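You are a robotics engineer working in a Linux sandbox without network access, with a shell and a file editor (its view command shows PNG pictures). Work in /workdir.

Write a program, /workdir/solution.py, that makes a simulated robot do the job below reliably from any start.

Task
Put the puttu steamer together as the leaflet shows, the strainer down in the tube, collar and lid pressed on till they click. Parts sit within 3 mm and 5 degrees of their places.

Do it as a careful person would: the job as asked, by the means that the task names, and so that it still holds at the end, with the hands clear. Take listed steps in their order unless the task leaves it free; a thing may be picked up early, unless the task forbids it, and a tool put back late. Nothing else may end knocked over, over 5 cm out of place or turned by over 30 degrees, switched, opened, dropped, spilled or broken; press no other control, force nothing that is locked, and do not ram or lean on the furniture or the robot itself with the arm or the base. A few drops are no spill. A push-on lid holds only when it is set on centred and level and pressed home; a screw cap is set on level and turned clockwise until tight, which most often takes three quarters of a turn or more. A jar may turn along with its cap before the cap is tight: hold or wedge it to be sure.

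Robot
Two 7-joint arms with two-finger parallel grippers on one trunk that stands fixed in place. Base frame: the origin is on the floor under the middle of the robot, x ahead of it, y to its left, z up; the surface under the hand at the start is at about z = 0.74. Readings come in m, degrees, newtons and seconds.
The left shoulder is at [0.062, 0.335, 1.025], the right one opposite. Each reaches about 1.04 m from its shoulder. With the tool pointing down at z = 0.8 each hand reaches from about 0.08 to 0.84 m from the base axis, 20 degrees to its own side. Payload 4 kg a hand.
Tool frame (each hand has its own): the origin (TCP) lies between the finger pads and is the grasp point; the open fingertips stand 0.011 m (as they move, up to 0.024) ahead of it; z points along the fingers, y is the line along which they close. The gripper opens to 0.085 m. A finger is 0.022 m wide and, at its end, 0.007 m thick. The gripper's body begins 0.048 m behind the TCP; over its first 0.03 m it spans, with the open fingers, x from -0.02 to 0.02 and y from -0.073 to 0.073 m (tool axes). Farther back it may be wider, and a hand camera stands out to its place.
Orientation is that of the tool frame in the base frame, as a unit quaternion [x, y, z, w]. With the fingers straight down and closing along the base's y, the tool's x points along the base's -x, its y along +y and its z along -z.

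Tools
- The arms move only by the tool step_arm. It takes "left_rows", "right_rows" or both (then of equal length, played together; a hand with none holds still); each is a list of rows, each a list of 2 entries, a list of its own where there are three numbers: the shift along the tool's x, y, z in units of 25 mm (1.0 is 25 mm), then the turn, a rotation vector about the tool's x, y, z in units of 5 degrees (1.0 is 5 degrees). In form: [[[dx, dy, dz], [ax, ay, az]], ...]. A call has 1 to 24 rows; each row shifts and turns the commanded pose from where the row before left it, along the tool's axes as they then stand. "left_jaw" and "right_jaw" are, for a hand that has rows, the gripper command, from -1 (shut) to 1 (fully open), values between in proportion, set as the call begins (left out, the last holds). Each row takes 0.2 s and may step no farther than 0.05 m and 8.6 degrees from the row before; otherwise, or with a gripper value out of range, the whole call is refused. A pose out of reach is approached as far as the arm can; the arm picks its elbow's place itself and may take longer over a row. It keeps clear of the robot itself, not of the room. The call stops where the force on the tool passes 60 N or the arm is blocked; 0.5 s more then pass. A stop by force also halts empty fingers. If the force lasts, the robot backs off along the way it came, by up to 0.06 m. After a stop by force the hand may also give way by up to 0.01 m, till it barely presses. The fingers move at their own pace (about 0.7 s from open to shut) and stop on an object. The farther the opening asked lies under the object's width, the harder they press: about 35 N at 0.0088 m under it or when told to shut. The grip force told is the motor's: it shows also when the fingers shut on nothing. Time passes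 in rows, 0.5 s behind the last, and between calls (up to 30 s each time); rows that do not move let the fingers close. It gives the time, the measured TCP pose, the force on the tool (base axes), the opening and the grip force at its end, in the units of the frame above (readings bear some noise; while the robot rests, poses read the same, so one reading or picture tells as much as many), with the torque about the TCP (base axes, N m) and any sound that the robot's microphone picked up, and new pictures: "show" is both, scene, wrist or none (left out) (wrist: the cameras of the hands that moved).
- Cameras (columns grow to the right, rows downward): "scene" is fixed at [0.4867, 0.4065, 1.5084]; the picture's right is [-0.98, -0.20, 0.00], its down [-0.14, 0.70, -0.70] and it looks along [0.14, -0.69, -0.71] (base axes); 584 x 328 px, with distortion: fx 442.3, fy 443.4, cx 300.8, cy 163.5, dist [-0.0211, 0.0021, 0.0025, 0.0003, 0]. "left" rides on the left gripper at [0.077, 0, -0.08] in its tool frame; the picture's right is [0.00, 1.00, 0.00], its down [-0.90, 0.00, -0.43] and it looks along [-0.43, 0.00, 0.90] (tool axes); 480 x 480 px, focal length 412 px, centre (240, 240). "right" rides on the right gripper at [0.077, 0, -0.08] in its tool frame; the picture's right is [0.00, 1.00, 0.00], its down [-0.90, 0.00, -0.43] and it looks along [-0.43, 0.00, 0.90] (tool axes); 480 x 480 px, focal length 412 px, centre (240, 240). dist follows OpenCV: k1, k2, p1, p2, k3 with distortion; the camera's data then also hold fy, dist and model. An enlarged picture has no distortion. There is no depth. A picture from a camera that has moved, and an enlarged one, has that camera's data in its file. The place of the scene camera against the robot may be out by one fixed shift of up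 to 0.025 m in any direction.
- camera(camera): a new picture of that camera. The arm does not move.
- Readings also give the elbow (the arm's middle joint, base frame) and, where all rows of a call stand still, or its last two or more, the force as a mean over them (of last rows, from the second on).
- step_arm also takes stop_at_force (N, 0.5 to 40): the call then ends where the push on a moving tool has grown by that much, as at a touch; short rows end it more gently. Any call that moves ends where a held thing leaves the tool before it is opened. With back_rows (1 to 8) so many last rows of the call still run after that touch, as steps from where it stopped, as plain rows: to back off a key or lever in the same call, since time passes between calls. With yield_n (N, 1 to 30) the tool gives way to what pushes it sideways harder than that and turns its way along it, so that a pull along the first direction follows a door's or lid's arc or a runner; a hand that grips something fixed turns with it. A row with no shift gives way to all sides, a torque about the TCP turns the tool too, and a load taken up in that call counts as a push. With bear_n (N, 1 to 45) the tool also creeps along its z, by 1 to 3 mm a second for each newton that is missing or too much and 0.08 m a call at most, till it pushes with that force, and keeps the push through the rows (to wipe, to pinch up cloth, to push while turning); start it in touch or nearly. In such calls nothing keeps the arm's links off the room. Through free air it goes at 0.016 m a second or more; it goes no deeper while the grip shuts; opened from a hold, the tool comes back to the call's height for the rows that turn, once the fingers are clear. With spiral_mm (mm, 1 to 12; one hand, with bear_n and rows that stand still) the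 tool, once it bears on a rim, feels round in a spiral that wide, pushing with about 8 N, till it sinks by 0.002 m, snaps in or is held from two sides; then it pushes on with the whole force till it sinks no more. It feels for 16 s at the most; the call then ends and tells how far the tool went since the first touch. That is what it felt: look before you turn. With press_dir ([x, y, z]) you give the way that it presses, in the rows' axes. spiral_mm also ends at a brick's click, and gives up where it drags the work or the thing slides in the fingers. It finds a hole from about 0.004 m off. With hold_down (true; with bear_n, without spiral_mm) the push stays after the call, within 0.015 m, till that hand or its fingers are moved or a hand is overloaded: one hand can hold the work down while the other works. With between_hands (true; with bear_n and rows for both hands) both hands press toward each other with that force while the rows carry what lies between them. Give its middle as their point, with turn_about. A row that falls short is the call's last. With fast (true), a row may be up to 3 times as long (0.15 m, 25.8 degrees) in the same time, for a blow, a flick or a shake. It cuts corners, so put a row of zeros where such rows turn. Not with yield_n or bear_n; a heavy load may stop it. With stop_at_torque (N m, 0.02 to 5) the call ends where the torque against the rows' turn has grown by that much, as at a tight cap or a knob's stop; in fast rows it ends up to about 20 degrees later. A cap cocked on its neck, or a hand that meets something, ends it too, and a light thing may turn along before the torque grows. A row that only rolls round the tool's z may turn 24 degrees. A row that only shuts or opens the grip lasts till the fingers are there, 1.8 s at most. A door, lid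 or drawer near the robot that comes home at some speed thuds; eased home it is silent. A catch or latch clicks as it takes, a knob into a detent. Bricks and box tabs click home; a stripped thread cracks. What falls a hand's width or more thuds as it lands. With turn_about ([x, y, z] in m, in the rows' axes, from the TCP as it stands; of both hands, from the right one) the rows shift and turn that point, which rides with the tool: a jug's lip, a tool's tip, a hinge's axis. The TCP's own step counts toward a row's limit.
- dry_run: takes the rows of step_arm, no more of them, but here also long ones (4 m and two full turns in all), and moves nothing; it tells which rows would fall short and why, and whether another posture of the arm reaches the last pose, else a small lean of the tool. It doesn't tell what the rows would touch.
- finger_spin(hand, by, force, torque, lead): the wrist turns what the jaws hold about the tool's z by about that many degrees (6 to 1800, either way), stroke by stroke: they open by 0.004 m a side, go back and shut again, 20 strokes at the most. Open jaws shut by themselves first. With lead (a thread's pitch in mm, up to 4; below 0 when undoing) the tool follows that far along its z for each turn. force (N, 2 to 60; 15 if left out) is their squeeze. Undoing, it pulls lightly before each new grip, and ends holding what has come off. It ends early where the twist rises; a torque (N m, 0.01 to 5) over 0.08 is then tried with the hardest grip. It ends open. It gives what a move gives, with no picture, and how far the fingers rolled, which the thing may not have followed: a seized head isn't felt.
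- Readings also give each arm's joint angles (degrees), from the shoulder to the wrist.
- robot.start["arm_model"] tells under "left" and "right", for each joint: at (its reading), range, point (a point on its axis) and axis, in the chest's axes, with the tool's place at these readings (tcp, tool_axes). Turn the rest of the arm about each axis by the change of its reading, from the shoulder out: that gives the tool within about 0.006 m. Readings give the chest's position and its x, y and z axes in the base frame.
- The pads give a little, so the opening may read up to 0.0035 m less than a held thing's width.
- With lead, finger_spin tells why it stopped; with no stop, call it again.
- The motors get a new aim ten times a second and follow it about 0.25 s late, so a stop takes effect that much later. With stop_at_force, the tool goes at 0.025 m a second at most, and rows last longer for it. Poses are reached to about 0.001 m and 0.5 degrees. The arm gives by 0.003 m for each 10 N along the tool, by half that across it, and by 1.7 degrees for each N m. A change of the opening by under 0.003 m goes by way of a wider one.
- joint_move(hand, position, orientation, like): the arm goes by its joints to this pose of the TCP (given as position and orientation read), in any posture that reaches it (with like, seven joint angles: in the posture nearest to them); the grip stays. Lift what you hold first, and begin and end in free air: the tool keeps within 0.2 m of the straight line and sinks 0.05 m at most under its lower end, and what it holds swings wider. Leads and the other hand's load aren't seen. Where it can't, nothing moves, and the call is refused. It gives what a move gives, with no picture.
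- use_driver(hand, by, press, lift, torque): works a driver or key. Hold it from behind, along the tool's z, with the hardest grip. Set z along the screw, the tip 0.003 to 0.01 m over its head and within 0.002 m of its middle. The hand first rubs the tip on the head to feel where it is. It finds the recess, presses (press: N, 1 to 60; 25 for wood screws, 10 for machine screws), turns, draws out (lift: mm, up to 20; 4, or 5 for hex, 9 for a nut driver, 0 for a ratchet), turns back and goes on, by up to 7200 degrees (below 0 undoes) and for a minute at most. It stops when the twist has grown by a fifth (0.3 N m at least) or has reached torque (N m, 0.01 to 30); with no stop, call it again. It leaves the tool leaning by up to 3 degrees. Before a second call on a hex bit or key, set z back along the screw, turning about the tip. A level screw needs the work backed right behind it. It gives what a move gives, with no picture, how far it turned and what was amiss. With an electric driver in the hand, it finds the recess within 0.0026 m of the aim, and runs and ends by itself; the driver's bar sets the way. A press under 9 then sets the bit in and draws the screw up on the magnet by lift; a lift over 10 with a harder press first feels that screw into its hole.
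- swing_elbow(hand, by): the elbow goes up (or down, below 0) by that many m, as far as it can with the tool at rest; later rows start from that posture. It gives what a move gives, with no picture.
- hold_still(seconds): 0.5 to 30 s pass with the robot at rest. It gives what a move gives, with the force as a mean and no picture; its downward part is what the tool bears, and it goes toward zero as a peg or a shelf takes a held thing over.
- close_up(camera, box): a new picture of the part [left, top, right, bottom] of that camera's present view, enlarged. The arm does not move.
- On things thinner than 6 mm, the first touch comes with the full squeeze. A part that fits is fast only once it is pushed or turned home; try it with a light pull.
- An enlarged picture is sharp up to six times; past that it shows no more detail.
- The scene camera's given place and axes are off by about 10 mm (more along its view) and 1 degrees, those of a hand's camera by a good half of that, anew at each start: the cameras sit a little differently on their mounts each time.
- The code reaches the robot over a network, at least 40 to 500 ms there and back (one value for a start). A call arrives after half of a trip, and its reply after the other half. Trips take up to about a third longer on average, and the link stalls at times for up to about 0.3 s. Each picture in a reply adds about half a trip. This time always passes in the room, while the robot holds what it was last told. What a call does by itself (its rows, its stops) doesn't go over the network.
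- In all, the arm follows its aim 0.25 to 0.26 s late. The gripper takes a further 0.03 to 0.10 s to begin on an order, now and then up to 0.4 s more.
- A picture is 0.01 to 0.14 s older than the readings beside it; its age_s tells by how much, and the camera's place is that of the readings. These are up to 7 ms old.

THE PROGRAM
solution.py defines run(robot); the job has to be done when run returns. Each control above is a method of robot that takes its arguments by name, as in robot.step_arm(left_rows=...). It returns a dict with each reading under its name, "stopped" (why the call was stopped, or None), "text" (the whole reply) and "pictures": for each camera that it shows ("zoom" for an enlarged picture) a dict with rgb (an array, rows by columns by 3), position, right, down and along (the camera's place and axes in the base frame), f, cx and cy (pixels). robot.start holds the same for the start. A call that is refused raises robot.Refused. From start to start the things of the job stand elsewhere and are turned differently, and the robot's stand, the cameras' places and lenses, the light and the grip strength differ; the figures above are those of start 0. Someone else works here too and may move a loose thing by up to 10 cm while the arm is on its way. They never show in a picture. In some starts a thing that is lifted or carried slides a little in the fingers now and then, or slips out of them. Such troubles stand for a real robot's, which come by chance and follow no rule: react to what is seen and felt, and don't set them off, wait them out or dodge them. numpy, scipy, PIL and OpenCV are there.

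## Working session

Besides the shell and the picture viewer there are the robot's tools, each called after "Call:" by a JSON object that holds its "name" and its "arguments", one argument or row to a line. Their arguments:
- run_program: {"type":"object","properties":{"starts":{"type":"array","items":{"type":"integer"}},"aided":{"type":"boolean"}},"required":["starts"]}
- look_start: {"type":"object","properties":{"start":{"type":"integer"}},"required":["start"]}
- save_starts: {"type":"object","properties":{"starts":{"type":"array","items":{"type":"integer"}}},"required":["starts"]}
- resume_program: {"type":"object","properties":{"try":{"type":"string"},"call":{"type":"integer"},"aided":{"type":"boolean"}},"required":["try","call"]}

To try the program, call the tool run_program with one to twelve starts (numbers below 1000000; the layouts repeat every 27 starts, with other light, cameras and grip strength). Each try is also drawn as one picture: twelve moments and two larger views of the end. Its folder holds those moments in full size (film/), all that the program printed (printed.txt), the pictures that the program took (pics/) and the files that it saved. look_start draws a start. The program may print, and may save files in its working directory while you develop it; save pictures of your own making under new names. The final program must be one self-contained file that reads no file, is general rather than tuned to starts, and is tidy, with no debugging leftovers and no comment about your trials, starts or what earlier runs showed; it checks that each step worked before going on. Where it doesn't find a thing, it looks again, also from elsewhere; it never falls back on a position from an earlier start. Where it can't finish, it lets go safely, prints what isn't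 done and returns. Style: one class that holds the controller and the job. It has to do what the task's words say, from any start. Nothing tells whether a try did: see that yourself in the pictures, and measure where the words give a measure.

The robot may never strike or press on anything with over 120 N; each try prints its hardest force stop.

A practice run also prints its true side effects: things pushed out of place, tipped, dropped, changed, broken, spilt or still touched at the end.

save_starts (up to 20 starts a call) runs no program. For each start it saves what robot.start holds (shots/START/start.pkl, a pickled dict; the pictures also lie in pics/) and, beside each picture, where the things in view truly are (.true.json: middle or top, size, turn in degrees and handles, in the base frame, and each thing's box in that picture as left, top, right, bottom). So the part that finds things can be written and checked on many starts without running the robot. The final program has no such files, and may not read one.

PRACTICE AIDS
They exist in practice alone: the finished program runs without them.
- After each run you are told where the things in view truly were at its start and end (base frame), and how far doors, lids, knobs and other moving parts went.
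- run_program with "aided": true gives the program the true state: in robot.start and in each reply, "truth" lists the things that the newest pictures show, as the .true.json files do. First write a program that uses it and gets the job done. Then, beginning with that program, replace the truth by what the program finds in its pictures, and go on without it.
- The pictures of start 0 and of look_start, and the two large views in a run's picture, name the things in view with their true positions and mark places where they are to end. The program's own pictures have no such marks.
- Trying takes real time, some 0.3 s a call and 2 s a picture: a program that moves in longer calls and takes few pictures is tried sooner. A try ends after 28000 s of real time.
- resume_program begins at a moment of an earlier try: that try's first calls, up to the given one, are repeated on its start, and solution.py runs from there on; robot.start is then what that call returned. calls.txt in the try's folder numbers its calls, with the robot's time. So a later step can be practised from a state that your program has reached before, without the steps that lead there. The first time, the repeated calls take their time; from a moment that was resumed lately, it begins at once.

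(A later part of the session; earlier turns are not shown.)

```bash
cd /workdir; cat > dev/base.py <<'E'
import numpy as np, pickle, cv2
from scipy.spatial.transform import Rotation as Rot
from PIL import Image

def down(yaw=0.0, pitch=0.0):
    """tool down; yaw about base z; camera (tool +x) is toward the robot at yaw 0"""
    return Rot.from_euler('z', yaw, degrees=True) * Rot.from_euler('y', 180 - pitch, degrees=True)

class Base:
    def __init__(s, robot):
        s.r = robot; s.last = robot.start; s.n = 0; s.log=[]
    def pose(s, h):
        return np.array(s.last[h+'_position']), Rot.from_quat(s.last[h+'_orientation'])
    def rows(s, p0, R0, p1, R1, step=0.04, turn=8.0, n=None):
        d = np.array(p1)-p0; rv = (R0.inv()*R1).as_rotvec()
        if n is None: n = max(1, int(np.ceil(np.linalg.norm(d)/step)), int(np.ceil(np.degrees(np.linalg.norm(rv))/turn)))
        out=[]; R=R0
        for i in range(n):
            out.append([(R.inv().apply(d/n)/0.025).tolist(), (np.degrees(rv/n)/5).tolist()])
            R = R*Rot.from_rotvec(rv/n)
        return out
    def call(s, name, **k):
        r = getattr(s.r, name)(**k)
        if 'left_position' in r: s.last = r
        return r
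    def move(s, h, p, R=None, step=0.04, **k):
        p0,R0 = s.pose(h)
        if R is None: R=R0
        rows = s.rows(p0,R0,p,R,step)
        while rows:
            r = s.call('step_arm', **{h+'_rows':rows[:24]}, **k); rows=rows[24:]
            if r['stopped']: print('STOP', r['stopped']); break
        return r
    def save(s, r, name):
        for c,p in r['pictures'].items():
            Image.fromarray(p['rgb']).save(f'{name}_{c}.png')
        pickle.dump(dict(r), open(f'{name}.pkl','wb'))
E
cat dev/base.py > solution.py; cat >> solution.py <<'E'

def run(robot):
    b = Base(robot)
    r = b.move('left', [0.35,0.35,1.10], down())
    print(r['text'])
    r = b.move('right', [0.60,-0.22,1.02], down(0,35), show='both')
    print(r['text']); b.save(r,'a')
    r = b.call('close_up', camera='right', box=[60,60,420,420]); print(r['text']); b.save(r,'b')
    r = b.move('right', [0.55,-0.2,1.05], down(0,0), show='both')
    print(r['text']); b.save(r,'c')
    r = b.move('right', [0.62,-0.2,1.05], down(0,-25), show='both')
    print(r['text']); b.save(r,'d')
E
```

```text
(no output)
```

Call:
{"name": "run_program", "arguments": {
  "starts": [0],
  "aided": true
}}

```text
start 0: the program ran to its end; ended at 10 s after 5 calls; force stops 0; side effects: none; picture: runs/004_start0/film.png
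truly, at the start (base frame, m): round-bellied steamer pot middle [0.662, -0.197, 0.795], turned -96.0 degrees; steamer tube middle [0.701, -0.034, 0.817], turned 52.0 degrees; long-stemmed strainer middle [0.553, -0.022, 0.801], turned 170.0 degrees; red rubber collar middle [0.609, -0.411, 0.752], turned 132.0 degrees; black-knobbed steamer lid middle [0.777, -0.36, 0.759], turned 12.0 degrees; brass ball stem middle [0.624, 0.068, 0.779], turned 90.0 degrees; flat brass ring middle [0.604, 0.158, 0.747], turned -90.0 degrees; tall vase stem middle [0.644, 0.248, 0.785], turned 90.0 degrees; pointed brass finial middle [0.579, 0.343, 0.772], turned 90.0 degrees
truly, at the end (base frame, m): round-bellied steamer pot middle [0.662, -0.197, 0.795], turned -96.0 degrees; steamer tube middle [0.701, -0.034, 0.817], turned 52.0 degrees; long-stemmed strainer middle [0.553, -0.022, 0.801], turned 170.0 degrees; red rubber collar middle [0.609, -0.411, 0.752], turned 132.0 degrees; black-knobbed steamer lid middle [0.777, -0.36, 0.759], turned 12.0 degrees; brass ball stem middle [0.624, 0.068, 0.779], turned 90.0 degrees; pointed brass finial middle [0.579, 0.343, 0.772], turned 90.0 degrees; leaflet middle [0.943, -0.073, 0.873], turned -91.0 degrees; cotton wick middle [0.749, 0.076, 0.761], turned -129.0 degrees
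 -0.0001, 1.0]]
t: 5.7
left_position: [0.3493, 0.351, 1.0983]
left_orientation: [0.0, 1.0, 0.0, 0.0]
left_force: [-0.3, -0.1, -0.7]
left_moment: [0.02, 0.02, -0.03]
left_width: 0.0852
left_finger_force: 0.1
left_joint angles: [-72.8, 34.7, -112.6, 98.4, 31.9, 95.6, 139.3]
left_elbow: [0.1169, 0.56, 1.375]
right_position: [0.5997, -0.2226, 1.0203]
right_orientation: [0.001, 0.954, -0.002, 0.3]
right_force: [0.5, -0.3, -0.3]
right_moment: [0.01, -0.03, 0.05]
right_width: 0.0853
right_finger_force: 0.1
right_joint angles: [68.1, 26.5, 73.1, 107.0, -42.1, 34.0, -155.9]
right_elbow: [0.1424, -0.1555, 1.3999]
right joints allow a turn about the tool's z of: [40.0, -360.0]
chest position: [-0.0001, -0.0, 1.0248]
chest axes: [[1.0, 0.0, 0.0], [0.0, 1.0, 0.0], [0.0, 0.0, 1.0]]
1.33 times; it has an f, cx and cy of its own
t: 8.2
left_position: [0.3493, 0.3511, 1.0983]
left_orientation: [-0.001, 1.0, 0.0, 0.0]
left_force: [0.1, -0.2, -0.6]
left_moment: [0.01, 0.0, -0.03]
left_width: 0.0852
left_finger_force: 0.1
left_joint angles: [-72.9, 34.7, -112.7, 98.4, 31.9, 95.5, 139.3]
left_elbow: [0.1169, 0.56, 1.375]
right_position: [0.5516, -0.1986, 1.0499]
right_orientation: [0.0, 1.0, 0.0, 0.002]
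right_force: [1.1, -0.3, -1.0]
right_moment: [0.05, 0.02, 0.02]
right_width: 0.0853
right_finger_force: 0.1
right_joint angles: [47.9, 37.4, 65.4, 70.7, -33.6, 91.2, -168.7]
right_elbow: [0.2435, -0.1417, 1.3561]
right joints allow a turn about the tool's z of: [20.0, -360.0]
chest position: [0.0, -0.0, 1.0248]
chest axes: [[1.0, 0.0, -0.0001], [0.0, 1.0, 0.0], [0.0001, 0.0, 1.0]]
t: 10.1
left_position: [0.3493, 0.3511, 1.0983]
left_orientation: [0.0, 1.0, 0.0, 0.0]
left_force: [0.3, 0.4, -0.7]
left_moment: [-0.01, 0.01, -0.03]
left_width: 0.0852
left_finger_force: 0.0
left_joint angles: [-72.8, 34.7, -112.6, 98.4, 31.9, 95.5, 139.3]
left_elbow: [0.1169, 0.56, 1.375]
right_position: [0.59, -0.1978, 1.048]
right_orientation: [-0.002, 0.992, 0.001, -0.123]
right_force: [-0.6, 0.9, -0.3]
right_moment: [0.0, 0.0, -0.01]
right_width: 0.0853
right_finger_force: 0.2
right_joint angles: [27.9, 51.6, 56.7, 38.2, -41.2, 116.9, -175.4]
right_elbow: [0.3587, -0.1838, 1.2787]
right hand out of reach, approached as far as the arm can: row 3 (row 3: joint 6, 7 at its end (1 is at the shoulder); short by 0.013 m and 5.0 degrees)
right joints allow a turn about the tool's z of: [0.0, -360.0]
chest position: [-0.0001, -0.0, 1.0248]
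chest axes: [[1.0, 0.0, 0.0], [0.0, 1.0, 0.0], [0.0, 0.0, 1.0]]
```

```bash
cd /workdir; ls runs/004_start0 runs/004_start0/*/; cat runs/004_start0/calls.txt; python3 -c "
from PIL import Image; import numpy as np
d='runs/004_start0/'
import glob
b=Image.open(glob.glob(d+'**/b_zoom.png',recursive=True)[0]); print(b.size)
a=Image.open(glob.glob(d+'**/a_right.png',recursive=True)[0]); c=Image.open(glob.glob(d+'**/c_right.png',recursive=True)[0]); e=Image.open(glob.glob(d+'**/d_right.png',recursive=True)[0])
Image.fromarray(np.vstack([np.hstack([np.array(a.rotate(180)),np.array(b.rotate(180))]),np.hstack([np.array(c),np.array(e)])])).resize((1440,1440),Image.LANCZOS).save('dev/v.png')
"
```

```text
runs/004_start0:
a.pkl
a_right.png
a_scene.png
b.pkl
b_zoom.png
c.pkl
c_right.png
c_scene.png
calls.txt
d.pkl
d_right.png
d_scene.png
film
film.png
pics
printed.txt
solution.py

runs/004_start0/film/:
00_0s.png
01_0s.png
02_6s.png
03_6s.png
04_6s.png
05_8s.png
06_8s.png
07_10s.png
08_10s.png
09_10s.png
10_10s.png
11_10s.png

runs/004_start0/pics/:
000_left.json
000_left.png
000_right.json
000_right.png
000_scene.json
000_scene.png
002_right.json
002_right.png
002_scene.json
002_scene.png
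003_zoom.json
003_zoom.png
004_right.json
004_right.png
004_scene.json
004_scene.png
005_right.json
005_right.png
005_scene.json
005_scene.png
1 4.1 s step_arm
2 5.7 s step_arm
3 6.2 s close_up
4 8.2 s step_arm
5 10.1 s step_arm
(480, 480)
```

View /workdir/dev/v.png

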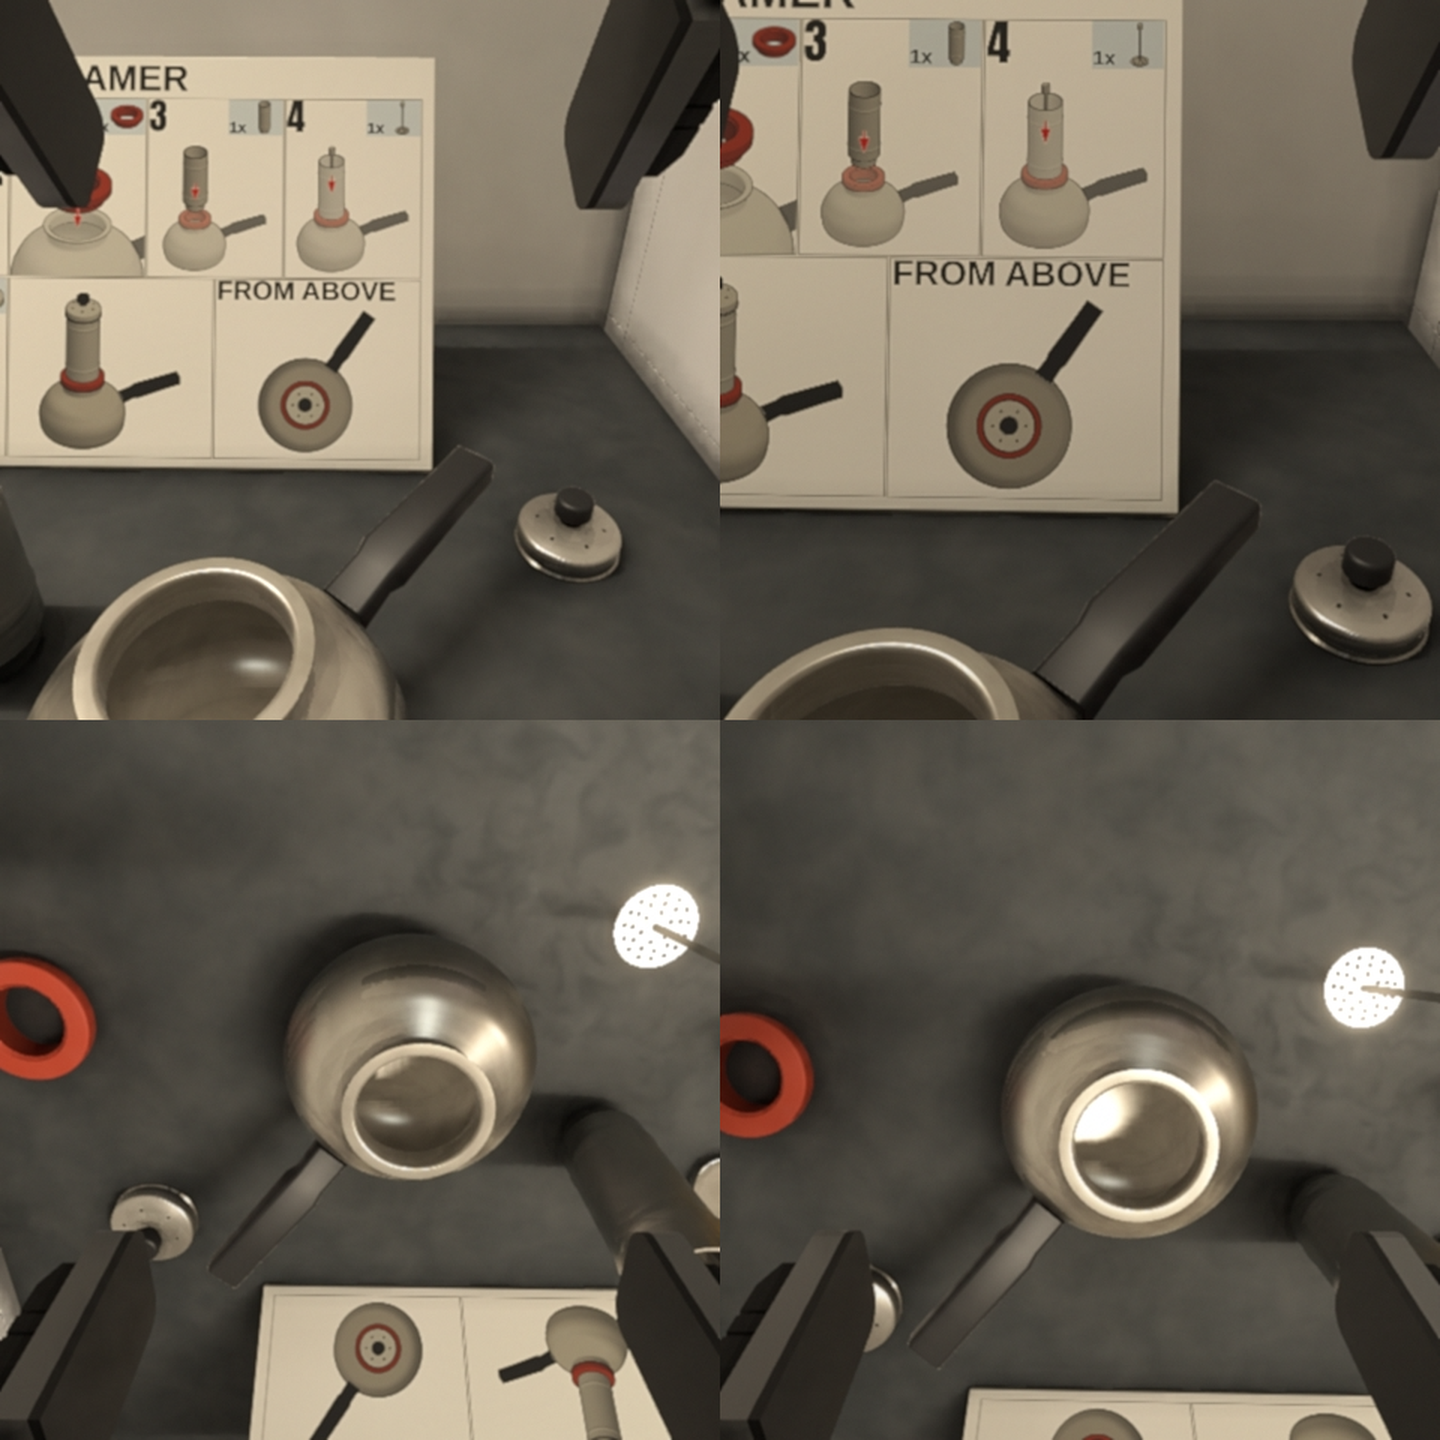

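```bash
cd /workdir; cat >> dev/base.py <<'E'

def project(p, X):
    d = np.asarray(X,float)-p['position']
    z = d@p['along']
    return np.stack([p['cx']+p['f']*(d@p['right'])/z, p['cy']+p.get('fy',p['f'])*(d@p['down'])/z],-1)

def zoom_on(b, cam, pic, X, size):
    u = project(pic, X); z=(np.array(X)-pic['position'])@pic['along']
    h = pic['f']*size/z/2
    H,W = pic['rgb'].shape[:2]
    box=[max(0,u[0]-h),max(0,u[1]-h),min(W,u[0]+h),min(H,u[1]+h)]
    return b.call('close_up', camera=cam, box=[int(round(x)) for x in box])
E
cat dev/base.py > solution.py; cat >> solution.py <<'E'

def run(robot):
    b = Base(robot)
    print(robot.start['truth'])
    r = b.move('left', [0.35,0.35,1.10], down())
    T = dict(tube=([0.701,-0.034,0.817],0.18), strainer=([0.553,-0.022,0.801],0.14), collar=([0.609,-0.411,0.752],0.1), lid=([0.777,-0.36,0.759],0.08), pot=([0.62,-0.17,0.80],0.17))
    r = b.move('right', [0.42,-0.2,1.0], down(0,30))
    for nm,p,yaw,pitch,names in [('A',[0.40,-0.10,0.87],10,55,['tube','strainer','pot']),('B',[0.42,-0.37,0.86],0,50,['collar','lid']),('C',[0.60,-0.34,0.95],0,10,['lid']),('D',[0.56,-0.40,0.92],0,0,['collar']),('E',[0.56,-0.40,1.05],0,0,[]),('F',[0.64,-0.05,1.02],20,-5,['tube']),('G',[0.52,-0.05,1.0],20,0,['strainer']),('H',[0.59,-0.17,0.98],20,0,['pot'])]:
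        r = b.move('right', p, down(yaw,pitch), show='wrist'); b.save(r,nm); print(nm, r['text'].split('right_position')[1].split('chest')[0])
        pic = r['pictures']['right']
        for n in names:
            try:
                z = zoom_on(b,'right',pic,*T[n]); b.save(z,nm+n)
            except robot.Refused as e: print(e)
E
```

```text
(no output)
```

Call:
{"name": "run_program", "arguments": {
  "starts": [0],
  "aided": true
}}

```text
start 0: the program ran to its end; ended at 29 s after 20 calls; force stops 0; side effects: none; picture: runs/005_start0/film.png
truly, at the start (base frame, m): round-bellied steamer pot middle [0.662, -0.197, 0.795], turned -96.0 degrees; steamer tube middle [0.701, -0.034, 0.817], turned 52.0 degrees; long-stemmed strainer middle [0.553, -0.022, 0.801], turned 170.0 degrees; red rubber collar middle [0.609, -0.411, 0.752], turned 132.0 degrees; black-knobbed steamer lid middle [0.777, -0.36, 0.759], turned 12.0 degrees; brass ball stem middle [0.624, 0.068, 0.779], turned 90.0 degrees; flat brass ring middle [0.604, 0.158, 0.747], turned -90.0 degrees; tall vase stem middle [0.644, 0.248, 0.785], turned 90.0 degrees; pointed brass finial middle [0.579, 0.343, 0.772], turned 90.0 degrees
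truly, at the end (base frame, m): round-bellied steamer pot middle [0.662, -0.197, 0.795], turned -96.0 degrees; steamer tube middle [0.701, -0.034, 0.817], turned 52.0 degrees; long-stemmed strainer middle [0.553, -0.022, 0.801], turned 170.0 degrees; red rubber collar middle [0.609, -0.411, 0.752], turned 132.0 degrees; black-knobbed steamer lid middle [0.777, -0.36, 0.759], turned 12.0 degrees; brass ball stem middle [0.624, 0.068, 0.779], turned 90.0 degrees; cotton wick middle [0.749, 0.076, 0.761], turned -129.0 degrees; leaflet middle [0.943, -0.073, 0.873], turned -91.0 degrees; cotton wick middle [0.799, 0.076, 0.761], turned 59.0 degrees; flat brass ring middle [0.604, 0.158, 0.747], turned -90.0 degrees; cotton wick middle [0.749, 0.124, 0.761], turned -176.0 degrees; pointed brass finial middle [0.579, 0.343, 0.772], turned 90.0 degrees; cotton wick middle [0.799, 0.124, 0.761], turned 12.0 degrees; steel wick tray middle [0.774, 0.148, 0.744], turned -90.0 degrees; cotton wick middle [0.749, 0.172, 0.761], turned 137.0 degrees
_elbow: [0.3048, -0.4492, 1.3463]
right joints allow a turn about the tool's z of: [50.0, -290.0]
the right upper arm leant on something, up to 40 N

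STOP stopped in row 2 (right hand): the arm was blocked (upper arm on something outside); the commanded pose is now the measured one
D : [0.4339, -0.1787, 0.9277]
right_orientation: [-0.048, 0.942, 0.01, 0.333]
right_force: [-0.6, -0.1, -0.3]
right_moment: [-0.01, 0.02, 0.01]
right_width: 0.0853
right_finger_force: 0.1
right_joint angles: [-22.8, 36.4, -84.8, 139.1, -84.4, -62.2, -119.1]
right_elbow: [0.2811, -0.4341, 1.3654]
right joints allow a turn about the tool's z of: [50.0, -290.0]
the right upper arm leant on something, up to 53 N

-13 is not a number from 0 to 480
STOP stopped in row 2 (right hand): the arm was blocked (upper arm on something outside); the commanded pose is now the measured one
E : [0.4345, -0.182, 0.9321]
right_orientation: [-0.057, 0.945, 0.009, 0.323]
right_force: [0.1, 0.2, 0.2]
right_moment: [-0.01, 0.0, 0.0]
right_width: 0.0853
right_finger_force: 0.0
right_joint angles: [-25.9, 33.4, -84.3, 138.0, -86.7, -57.0, -114.4]
right_elbow: [0.2623, -0.4371, 1.3809]
right joints allow a turn about the tool's z of: [60.0, -290.0]
the right upper arm leant on something, up to 36 N

STOP stopped in row 2 (right hand): the arm was blocked; the commanded pose is now the measured one
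F : [0.4598, -0.1581, 0.9489]
right_orientation: [-0.083, 0.955, 0.004, 0.286]
right_force: [0.0, -1.1, -0.9]
right_moment: [0.02, 0.03, -0.03]
right_width: 0.0853
right_finger_force: 0.0
right_joint angles: [-25.3, 33.6, -83.1, 127.1, -98.3, -55.4, -95.8]
right_elbow: [0.2638, -0.4365, 1.3769]
right joints allow a turn about the tool's z of: [80.0, -270.0]
the right upper arm leant on something, up to 56 N

G : [0.5185, -0.0506, 1.0006]
right_orientation: [-0.175, 0.985, 0.0, -0.002]
right_force: [1.1, -0.8, -0.1]
right_moment: [0.01, 0.07, 0.0]
right_width: 0.0853
right_finger_force: 0.0
right_joint angles: [0.5, 53.8, -79.0, 67.5, -127.5, -95.0, -45.9]
right_elbow: [0.3965, -0.3353, 1.2808]
right joints allow a turn about the tool's z of: [150.0, -230.0]

H : [0.5935, -0.1689, 0.9793]
right_orientation: [-0.174, 0.985, 0.001, 0.0]
right_force: [0.0, -0.9, -0.1]
right_moment: [-0.01, 0.01, 0.01]
right_width: 0.0853
right_finger_force: 0.0
right_joint angles: [-12.3, 57.4, -79.4, 65.2, -123.9, -94.9, -31.2]
right_elbow: [0.4002, -0.4145, 1.2558]
right joints allow a turn about the tool's z of: [170.0, -210.0]
```

```bash
cd /workdir; head -c 5000 runs/005_start0/printed.txt | tail -c 3600; cat runs/005_start0/calls.txt | head -12
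```

```text
42, 0.928, 0.021, 0.37]
right_force: [-0.9, -0.2, -0.5]
right_moment: [0.0, -0.02, -0.02]
right_width: 0.0853
right_finger_force: 0.1
right_joint angles: [85.7, 12.1, 43.3, 145.1, -63.6, -20.0, -152.6]
right_elbow: [0.074, -0.2399, 1.4365]
right hand out of reach, approached as far as the arm can: row 3 (row 3: joint 4 at its end (1 is at the shoulder); short by 0.01 m and 2.0 degrees)
right joints allow a turn about the tool's z of: [20.0, -320.0]

B : [0.412, -0.1643, 0.923]
right_orientation: [-0.04, 0.927, 0.019, 0.372]
right_force: [-0.2, -0.1, -0.1]
right_moment: [-0.05, 0.01, -0.02]
right_width: 0.0853
right_finger_force: 0.2
right_joint angles: [-10.7, 41.8, -85.8, 145.1, -80.5, -76.8, -135.2]
right_elbow: [0.3285, -0.3914, 1.3423]
right hand out of reach, approached as far as the arm can: row 1 (row 1: joint 4 at its end (1 is at the shoulder); short by 0.019 m and 1.0 degrees)
right joints allow a turn about the tool's z of: [40.0, -310.0]

-29 is not a number from 0 to 480
STOP stopped in row 2 (right hand): the arm was blocked (upper arm on something outside); the commanded pose is now the measured one
C : [0.4349, -0.1837, 0.9281]
right_orientation: [-0.039, 0.94, 0.01, 0.339]
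right_force: [0.2, -0.3, -1.4]
right_moment: [0.01, -0.03, 0.02]
right_width: 0.0853
right_finger_force: 0.1
right_joint angles: [-22.8, 41.3, -88.9, 140.0, -83.5, -69.4, -120.8]
right_elbow: [0.3048, -0.4492, 1.3463]
right joints allow a turn about the tool's z of: [50.0, -290.0]
the right upper arm leant on something, up to 40 N

STOP stopped in row 2 (right hand): the arm was blocked (upper arm on something outside); the commanded pose is now the measured one
D : [0.4339, -0.1787, 0.9277]
right_orientation: [-0.048, 0.942, 0.01, 0.333]
right_force: [-0.6, -0.1, -0.3]
right_moment: [-0.01, 0.02, 0.01]
right_width: 0.0853
right_finger_force: 0.1
right_joint angles: [-22.8, 36.4, -84.8, 139.1, -84.4, -62.2, -119.1]
right_elbow: [0.2811, -0.4341, 1.3654]
right joints allow a turn about the tool's z of: [50.0, -290.0]
the right upper arm leant on something, up to 53 N

-13 is not a number from 0 to 480
STOP stopped in row 2 (right hand): the arm was blocked (upper arm on something outside); the commanded pose is now the measured one
E : [0.4345, -0.182, 0.9321]
right_orientation: [-0.057, 0.945, 0.009, 0.323]
right_force: [0.1, 0.2, 0.2]
right_moment: [-0.01, 0.0, 0.0]
right_width: 0.0853
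right_finger_force: 0.0
right_joint angles: [-25.9, 33.4, -84.3, 138.0, -86.7, -57.0, -114.4]
right_elbow: [0.2623, -0.4371, 1.3809]
right joints allow a turn about the tool's z of: [60.0, -290.0]
the right upper arm leant on something, up to 36 N

STOP stopped in row 2 (right hand): the arm was blocked; the commanded pose is now the measured one
F : [0.4598, -0.1581, 0.9489]
right_orientation: [-0.083, 0.955, 0.004, 0.286]
right_force: [0.0, -1.1, -0.9]
right_moment: [0.02, 0.03, -0.03]
right_width: 0.0853
right_finger_force: 0.0
right_joint angles: [-25.3, 33.6, -83.1, 127.1, -98.3, -55.4, -95.8]
right_elbow: [0.2638, -0.4365, 1.3769]
right joints allow a turn about the tool's z of: [80.0, -270.0]
the right upper arm leant on something, up to 56 N

G : [0.5185, -0.0506, 1.0006]
right_orientation: [-0.175, 0.985, 0.0, -0.002]
right_force: [1.1, -0.8, -0.1]
right_moment: [0.01, 0.07, 0.0]
right_width: 0.0853
right_finger_force: 0.0
right_joint angles: [0.5, 53.8, -79.0, 67.5, -127.5, -95.0, -45.9]
right_elbow: [0.3965, -0.3353, 1.2808]
right joints allow a turn about the tool's z of: [150.0, -230.0]

H : [0.5935, -0.1689, 0.9793]
right_orientation: [-0.174, 0.985, 0.1 4.0 s step_arm
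2 6.2 s step_arm
3 8.5 s step_arm
4 8.8 s close_up
5 9.2 s close_up
6 9.6 s close_up
7 15.3 s step_arm
8 15.8 s close_up
9 17.2 s step_arm
10 17.5 s close_up
11 19.5 s step_arm
12 21.6 s step_arm
```

View /workdir/runs/005_start0/film.png

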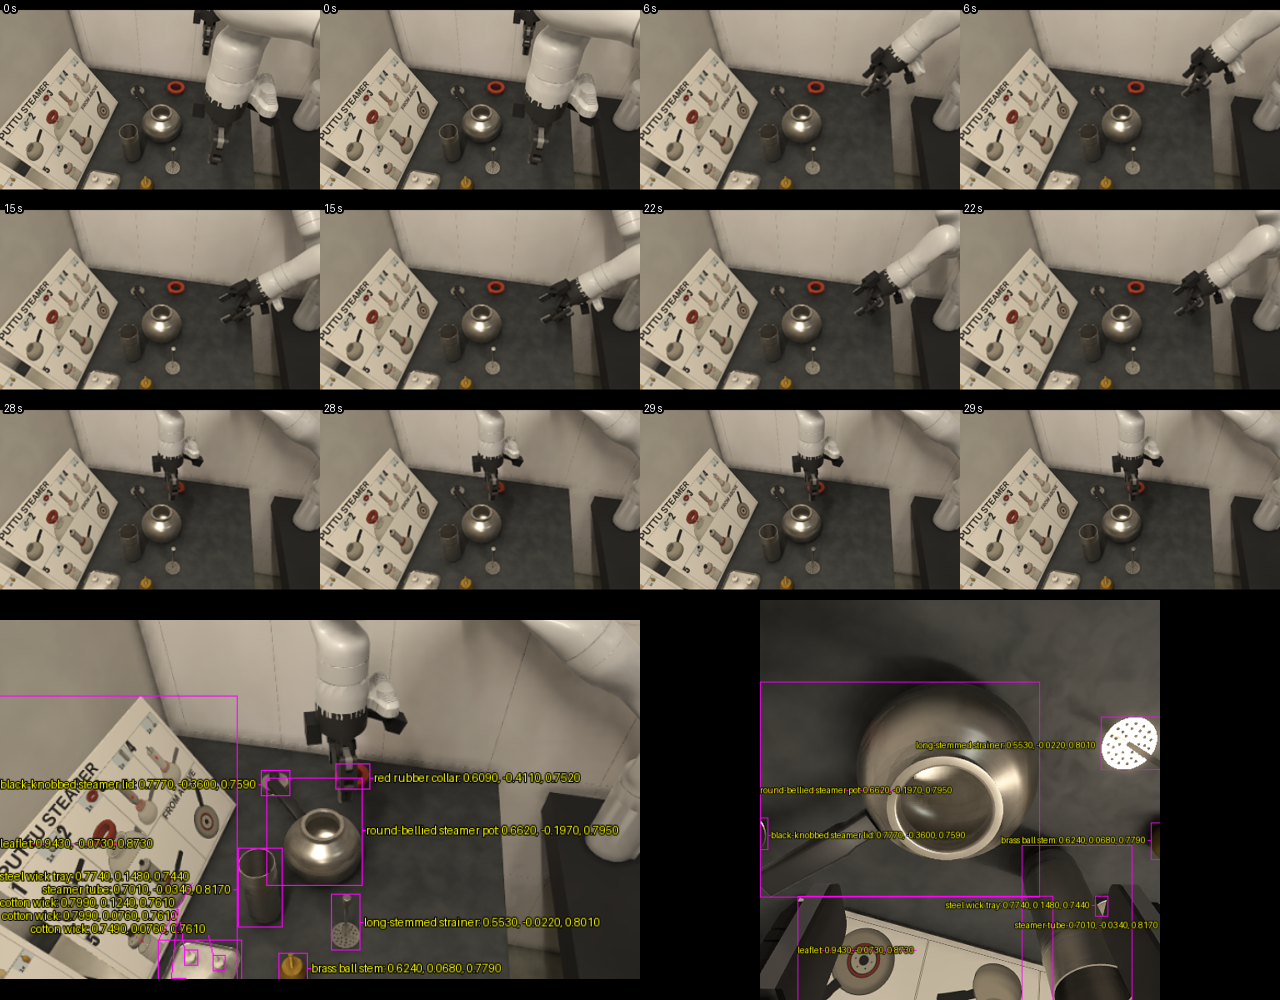

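```bash
cd /workdir; ls runs/005_start0/*.png; cat > dev/mont.py <<'E'
import sys, numpy as np
from PIL import Image
# usage: mont.py out cols size files... (suffix :r rotates 180)
out,cols,size=sys.argv[1],int(sys.argv[2]),int(sys.argv[3])
fs=sys.argv[4:]
rows=(len(fs)+cols-1)//cols
M=Image.new('RGB',(cols*size,rows*size))
for i,f in enumerate(fs):
    r=f.endswith(':r'); f=f[:-2] if r else f
    im=Image.open(f).convert('RGB')
    if r: im=im.rotate(180)
    k=size/max(im.size); im=im.resize((int(im.size[0]*k),int(im.size[1]*k)),Image.LANCZOS)
    M.paste(im,((i%cols)*size,(i//cols)*size))
M.save(out)
E
d=runs/005_start0; python3 dev/mont.py dev/v.png 3 480 $d/Atube_zoom.png:r $d/Astrainer_zoom.png:r $d/Apot_zoom.png:r $d/Blid_zoom.png:r $d/Gstrainer_zoom.png:r $d/Hpot_zoom.png:r
```

```text
runs/005_start0/A_right.png
runs/005_start0/Apot_zoom.png
runs/005_start0/Astrainer_zoom.png
runs/005_start0/Atube_zoom.png
runs/005_start0/B_right.png
runs/005_start0/Blid_zoom.png
runs/005_start0/C_right.png
runs/005_start0/Clid_zoom.png
runs/005_start0/D_right.png
runs/005_start0/E_right.png
runs/005_start0/F_right.png
runs/005_start0/Ftube_zoom.png
runs/005_start0/G_right.png
runs/005_start0/Gstrainer_zoom.png
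runs/005_start0/H_right.png
runs/005_start0/Hpot_zoom.png
runs/005_start0/film.png
```

View /workdir/dev/v.png

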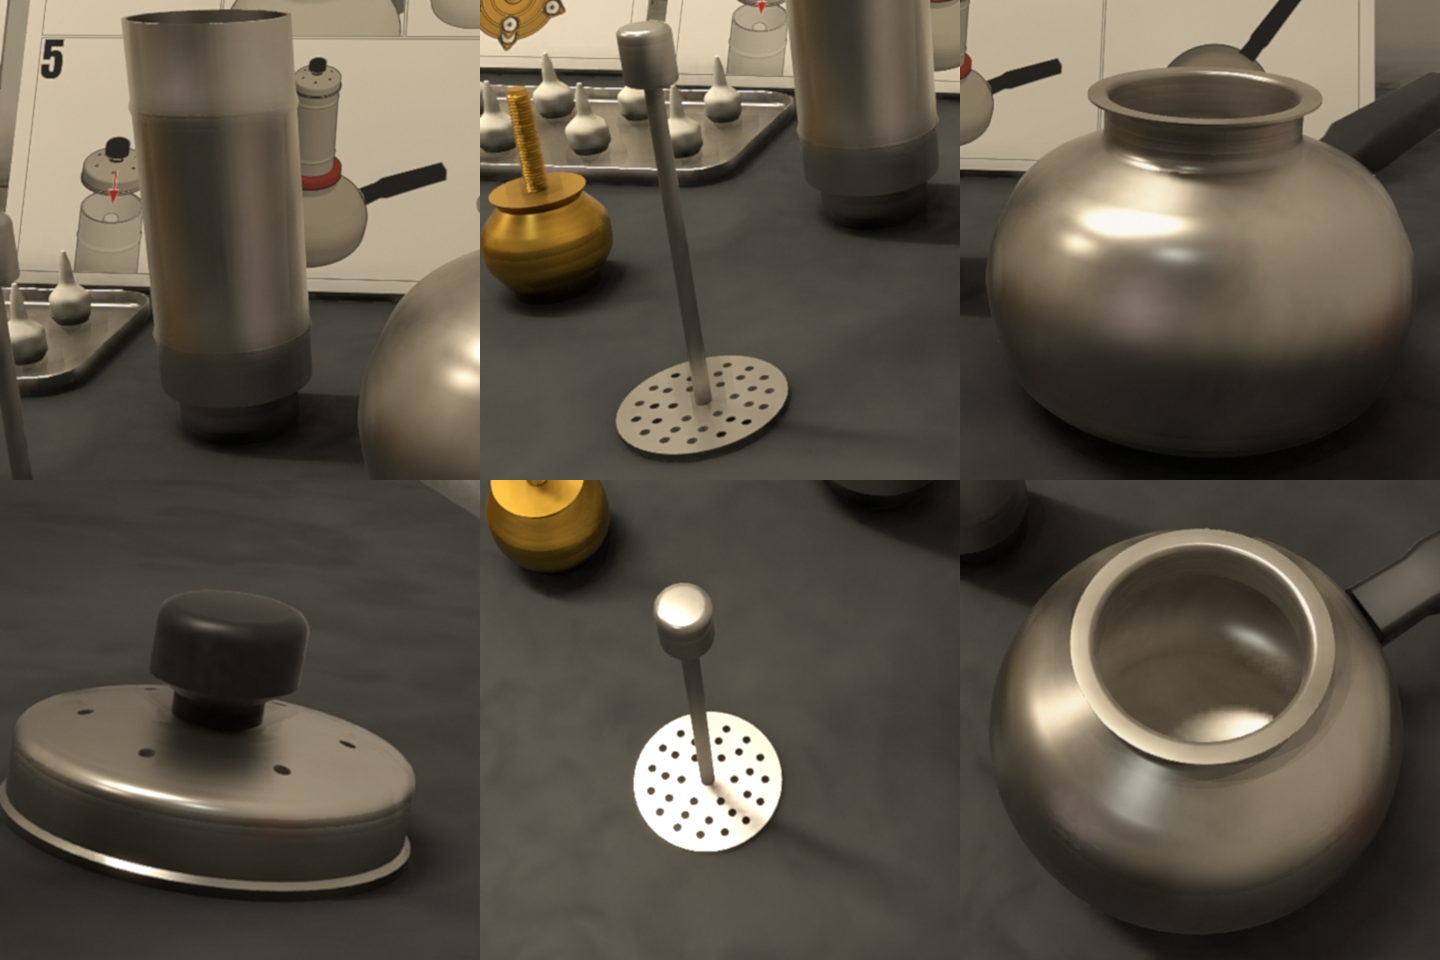

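```bash
cd /workdir; cat > dev/kin.py <<'E'
import numpy as np, pickle
from scipy.spatial.transform import Rotation as Rot
def rod(a,t):
    K=np.array([[0,-a[2],a[1]],[a[2],0,-a[0]],[-a[1],a[0],0]]); return np.eye(3)+np.sin(t)*K+(1-np.cos(t))*K@K
class Arm:
    def __init__(s,start,h):
        m=start['arm_model'][h]; c=np.array(start['chest position'])
        s.at=np.array(m['at']); s.lim=np.array(m['range']); s.pt=np.array(m['point'])+c; s.ax=np.array(m['axis']); s.ax/=np.linalg.norm(s.ax,axis=1)[:,None]
        s.tcp=np.array(m['tcp'])+c; s.R=Rot.from_matrix(np.array(m['tool_axes']).T).as_matrix()
    def fk(s,q):
        R=np.eye(3); t=np.zeros(3); P=[];A=[]
        for i in range(7):
            P.append(R@s.pt[i]+t); A.append(R@s.ax[i])
            Q=rod(s.ax[i],np.radians(q[i]-s.at[i])); t=t+R@(s.pt[i]-Q@s.pt[i]); R=R@Q
        return R@s.tcp+t, R@s.R, np.array(P), np.array(A)
    def ik(s,q,p,R,it=30,w=None):
        q=np.array(q,float)
        for _ in range(it):
            p0,R0,P,A=s.fk(q)
            e=np.r_[p-p0,Rot.from_matrix(R@R0.T).as_rotvec()*0.3]
            if np.linalg.norm(e)<1e-4: return q,0
            J=np.r_[np.cross(A,p0-P).T,A.T*0.3]
            dq=J.T@np.linalg.solve(J@J.T+1e-4*np.eye(6),e)
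            q=np.clip(q+np.degrees(dq*min(1,0.4/np.abs(dq).max())),s.lim[:,0],s.lim[:,1])
        return q,np.linalg.norm(e)
    def line(s,q,p,R,n=10):
        p0,R0,_,_=s.fk(q); rv=Rot.from_matrix(R0.T@R).as_rotvec(); out=[]
        for k in np.linspace(0,1,n+1)[1:]:
            q,e=s.ik(q,p0+(p-p0)*k,R0@Rot.from_rotvec(rv*k).as_matrix()); out.append((q,e))
        return out
E
cat > dev/t1.py <<'E'
import sys; sys.path.insert(0,'dev')
from kin import *; from base import down
np.set_printoptions(precision=3,suppress=True,linewidth=160)
s=pickle.load(open('shots/0/start.pkl','rb')); a=Arm(s,'right')
q=a.at
for p,R,real in [([0.60,-0.22,1.02],down(0,35),[68.1, 26.5, 73.1, 107.0, -42.1, 34.0, -155.9]),([0.55,-0.2,1.05],down(0,0),[47.9, 37.4, 65.4, 70.7, -33.6, 91.2, -168.7])]:
    q2,e=a.line(q,np.array(p),R.as_matrix())[-1]; print(q2,e,'\n',np.array(real), a.fk(real)[0], a.fk(real)[2][3]); q=real
for i in range(27):
    s=pickle.load(open(f'shots/{i}/start.pkl','rb')); print(i,s['right_joint angles'],s['right_elbow'],s['left_joint angles'],s['left_elbow'], np.round(s['right_orientation'],2))
E
python3 dev/t1.py
```

```text
[  67.356   25.805   71.29   107.03   -40.686   33.122 -157.235] 0 
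 [  68.1   26.5   73.1  107.   -42.1   34.  -155.9] [ 0.6   -0.222  1.021] [ 0.141 -0.154  1.399]
[  48.304   37.81    66.782   70.904  -34.308   91.732 -167.986] 0 
 [  47.9   37.4   65.4   70.7  -33.6   91.2 -168.7] [ 0.551 -0.199  1.05 ] [ 0.241 -0.143  1.356]
0 [41.6, 28.6, 69.7, 86.7, -26.9, 83.3, -151.0] [0.2228, -0.2008, 1.39] [17.3, 21.9, -22.2, 72.6, 8.1, 87.0, 141.5] [0.2097, 0.2884, 1.4167] [-0.  1.  0.  0.]
1 [-100.5, -29.7, -60.2, 113.6, -25.7, 83.1, -132.7] [0.091, -0.1197, 1.3876] [31.0, 40.4, -7.6, 41.1, 4.9, 98.7, 144.0] [0.2981, 0.194, 1.346] [ 0.  1.  0. -0.]
2 [-102.6, -32.0, -61.9, 110.8, -28.0, 86.1, -133.1] [0.0998, -0.1066, 1.3792] [23.3, 36.4, -16.3, 44.4, 9.7, 100.1, 145.2] [0.2879, 0.2383, 1.3621] [-0.  1.  0.  0.]
3 [33.4, 21.8, 70.5, 80.8, -20.5, 91.5, -144.8] [0.2025, -0.2473, 1.4128] [48.3, 21.2, 2.6, 80.0, -1.0, 78.8, 134.3] [0.1679, 0.2175, 1.4158] [0. 1. 0. 0.]
4 [-45.2, 18.8, -63.6, 88.1, 16.9, 83.6, 161.0] [0.1475, -0.4288, 1.4259] [18.9, 22.2, -21.0, 70.0, 7.8, 89.1, 141.4] [0.2118, 0.2849, 1.4155] [0. 1. 0. 0.]
5 [40.2, 18.6, 71.5, 91.2, -17.8, 83.0, -147.4] [0.1761, -0.2477, 1.4232] [44.2, 20.9, -2.0, 84.4, 0.7, 74.7, 133.7] [0.1725, 0.2282, 1.4168] [-0.  1.  0.  0.]
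6 [-83.8, -22.1, -47.2, 112.8, -16.1, 82.9, -139.2] [0.0372, -0.1692, 1.4139] [54.3, 24.8, 7.0, 73.1, -3.0, 82.3, 132.5] [0.1683, 0.1884, 1.4056] [0. 1. 0. 0.]
7 [24.8, 20.1, 53.0, 93.6, -16.6, 74.6, -149.0] [0.2015, -0.2748, 1.4187] [34.4, 20.2, -17.4, 68.1, 5.9, 92.5, 129.4] [0.18, 0.2539, 1.4213] [0. 1. 0. 0.]
8 [19.6, 13.1, 50.9, 91.5, -10.3, 80.3, -147.7] [0.1568, -0.3002, 1.4347] [39.5, 18.3, -5.0, 87.7, 1.6, 74.1, 135.2] [0.1639, 0.2525, 1.4249] [0. 1. 0. 0.]
9 [58.9, 16.4, 79.0, 88.4, -16.1, 88.3, -159.9] [0.1368, -0.2293, 1.4277] [24.4, 37.5, -16.2, 47.1, 9.9, 96.5, 143.7] [0.2935, 0.2307, 1.3572] [0. 1. 0. 0.]
10 [34.1, 25.0, 68.1, 88.3, -23.3, 82.5, -144.9] [0.2174, -0.2362, 1.4049] [26.6, 39.4, -15.7, 46.2, 10.0, 95.4, 142.1] [0.3011, 0.2156, 1.3541] [0. 1. 0. 0.]
11 [29.7, 22.8, 57.2, 87.1, -19.3, 80.5, -151.4] [0.2084, -0.256, 1.4093] [47.0, 17.7, 4.0, 69.8, -1.2, 92.5, 136.8] [0.1504, 0.2402, 1.4277] [0. 1. 0. 0.]
12 [39.8, 25.1, 65.0, 81.1, -22.6, 87.8, -156.1] [0.2085, -0.2203, 1.4027] [21.9, 22.7, -17.8, 67.8, 6.8, 90.4, 141.7] [0.2108, 0.2744, 1.4126] [-0.  1.  0.  0.]
13 [31.9, 16.6, 62.9, 80.7, -14.7, 91.5, -150.3] [0.1703, -0.2714, 1.4251] [49.1, 18.7, 5.8, 69.9, -1.9, 91.4, 136.4] [0.1534, 0.2304, 1.4239] [0. 1. 0. 0.]
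14 [34.9, 24.0, 73.8, 79.5, -23.0, 93.2, -143.8] [0.2105, -0.2369, 1.4068] [21.7, 36.6, -19.3, 52.5, 11.4, 92.3, 143.1] [0.2929, 0.2428, 1.3638] [0. 1. 0. 0.]
15 [33.2, 24.8, 64.1, 79.8, -22.1, 88.9, -150.8] [0.2175, -0.2378, 1.4081] [22.2, 23.4, -18.3, 68.6, 7.2, 89.0, 140.8] [0.2171, 0.2712, 1.4113] [0. 1. 0. 0.]
16 [33.9, 24.1, 68.1, 80.0, -22.3, 90.4, -147.8] [0.2131, -0.2405, 1.4062] [20.8, 36.7, -21.2, 51.8, 12.5, 93.3, 142.6] [0.2961, 0.2481, 1.3632] [0. 1. 0. 0.]
17 [-100.6, -29.5, -63.0, 112.4, -26.2, 82.8, -135.6] [0.0898, -0.1217, 1.3856] [47.6, 18.9, 3.4, 70.6, -1.1, 90.5, 135.6] [0.158, 0.2343, 1.4231] [0. 1. 0. 0.]
18 [38.0, 8.6, 60.4, 87.6, -7.5, 88.1, -157.6] [0.1183, -0.292, 1.439] [32.0, 42.0, -8.6, 39.5, 5.8, 98.8, 142.5] [0.3011, 0.1862, 1.3382] [0. 1. 0. 0.]
19 [27.2, 15.4, 61.7, 81.5, -13.5, 90.9, -146.7] [0.1694, -0.2848, 1.4291] [25.2, 37.9, -15.2, 49.5, 9.3, 93.5, 143.3] [0.297, 0.2253, 1.357] [ 0.  1. -0.  0.]
20 [33.0, 24.7, 62.7, 76.2, -21.8, 91.6, -153.3] [0.216, -0.2401, 1.4063] [23.1, 36.6, -16.8, 50.2, 10.0, 94.3, 144.0] [0.2916, 0.2396, 1.3646] [-0.  1.  0.  0.]
21 [40.0, 18.4, 69.6, 92.2, -17.4, 81.5, -148.7] [0.1724, -0.2479, 1.4225] [-1.6, 26.4, 40.5, 80.1, -17.0, 79.7, -137.9] [0.2516, 0.3437, 1.3977] [-0.  1.  0.  0.]
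22 [64.3, 21.0, 98.0, 91.1, -20.8, 91.9, -146.4] [0.139, -0.1926, 1.4152] [20.9, 23.7, -18.2, 78.4, 7.3, 79.1, 140.9] [0.2163, 0.2741, 1.4114] [0. 1. 0. 0.]
23 [-100.9, -30.4, -60.3, 101.8, -26.1, 94.0, -137.6] [0.0915, -0.119, 1.3842] [21.5, 24.0, -20.0, 69.6, 8.0, 87.7, 139.8] [0.2174, 0.2738, 1.4069] [0. 1. 0. 0.]
24 [27.0, 18.6, 56.4, 85.3, -15.4, 84.3, -150.5] [0.1883, -0.2734, 1.4206] [31.6, 23.5, -22.2, 82.7, 8.9, 75.6, 125.7] [0.2053, 0.2477, 1.4145] [0. 1. 0. 0.]
25 [35.3, 28.6, 65.6, 82.2, -25.9, 85.6, -150.4] [0.2337, -0.2183, 1.3932] [30.4, 21.9, -21.7, 84.0, 8.2, 75.7, 127.3] [0.1962, 0.2576, 1.4163] [-0.  1.  0.  0.]
26 [28.0, 19.3, 57.6, 86.5, -16.3, 83.1, -149.8] [0.1922, -0.2682, 1.4196] [32.0, 42.5, -10.0, 41.0, 6.8, 96.8, 141.4] [0.3043, 0.1814, 1.3371] [0. 1. 0. 0.]
```

```bash
cd /workdir; cat > dev/t2.py <<'E'
import sys; sys.path.insert(0,'dev')
from kin import *; from base import *
np.set_printoptions(precision=4,suppress=True,linewidth=160)
S=[(0,.048,.002,.012),(0,-.048,.002,.012),(0,.055,-.025,.016),(0,-.055,-.025,.016),(0,.053,-.06,.022),(0,-.053,-.06,.022),(0,0,-.09,.045),(0,0,-.14,.047),(0,0,-.2,.048),(0,0,-.26,.048),(0,0,-.31,.055),(.087,0,-.1,.027),(.065,.025,-.19,.028),(.065,-.025,-.19,.028),(-.05,0,-.125,.03)]
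ims=[]
for i in range(27):
    s=pickle.load(open(f'shots/{i}/start.pkl','rb'))
    for h in ['right']:
        R=Rot.from_quat(s[h+'_orientation']).as_matrix(); p=np.array(s[h+'_position']); c=s['pictures'][h]
        if i<8: print(i,R.T@(c['position']-p),R.T@c['along'],R.T@c['right'],c['f'],c['cx'],c['cy'],c.get('dist'))
    if i in (2,12,14,15):
        R=Rot.from_quat(s['left_orientation']).as_matrix(); p=np.array(s['left_position']); c=s['pictures']['scene']
        im=cv2.resize(c['rgb'],None,fx=3,fy=3,interpolation=cv2.INTER_CUBIC)
        for x,y,z,r in S:
            X=p+R@[x,y,z]; u=project(c,X)*3; d=(X-c['position'])@c['along']
            cv2.circle(im,(int(u[0]),int(u[1])),int(3*r*c['f']/d),(0,255,0),1)
        u=project(c,p)*3; x0=int(u[0])-300
        ims.append(im[:700,x0:x0+700])
Image.fromarray(np.hstack(ims)).resize((1600,400),Image.LANCZOS).save('dev/v.png')
E
python3 dev/t2.py
```

```text
0 [ 0.0776  0.0009 -0.0785] [-0.4314 -0.0003  0.9022] [-0.0009  1.     -0.0001] 412.2 240.0 240.0 None
1 [ 0.0775  0.0004 -0.0787] [-0.4313  0.0007  0.9022] [-0.0006  1.     -0.0011] 412.2 240.0 240.0 None
2 [ 0.0764  0.0002 -0.0789] [-0.4313 -0.0015  0.9022] [-0.0019  1.      0.0007] 412.2 240.0 240.0 None
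3 [ 0.0774 -0.0001 -0.0792] [-0.4304 -0.0007  0.9026] [0.0014 1.     0.0014] 412.2 240.0 240.0 None
4 [ 0.0765  0.0005 -0.0788] [-0.4307  0.0004  0.9025] [ 0.0004  1.     -0.0002] 412.2 240.0 240.0 None
5 [ 0.0762  0.001  -0.0789] [-0.4293 -0.0008  0.9032] [-0.0014  1.      0.0001] 412.2 240.0 240.0 None
6 [ 0.0762 -0.0003 -0.0789] [-0.4295 -0.0006  0.903 ] [-0.0023  1.     -0.0004] 412.2 240.0 240.0 None
7 [ 0.0771  0.0008 -0.0789] [-0.4309  0.0007  0.9024] [ 0.0006  1.     -0.0005] 412.2 240.0 240.0 None
```

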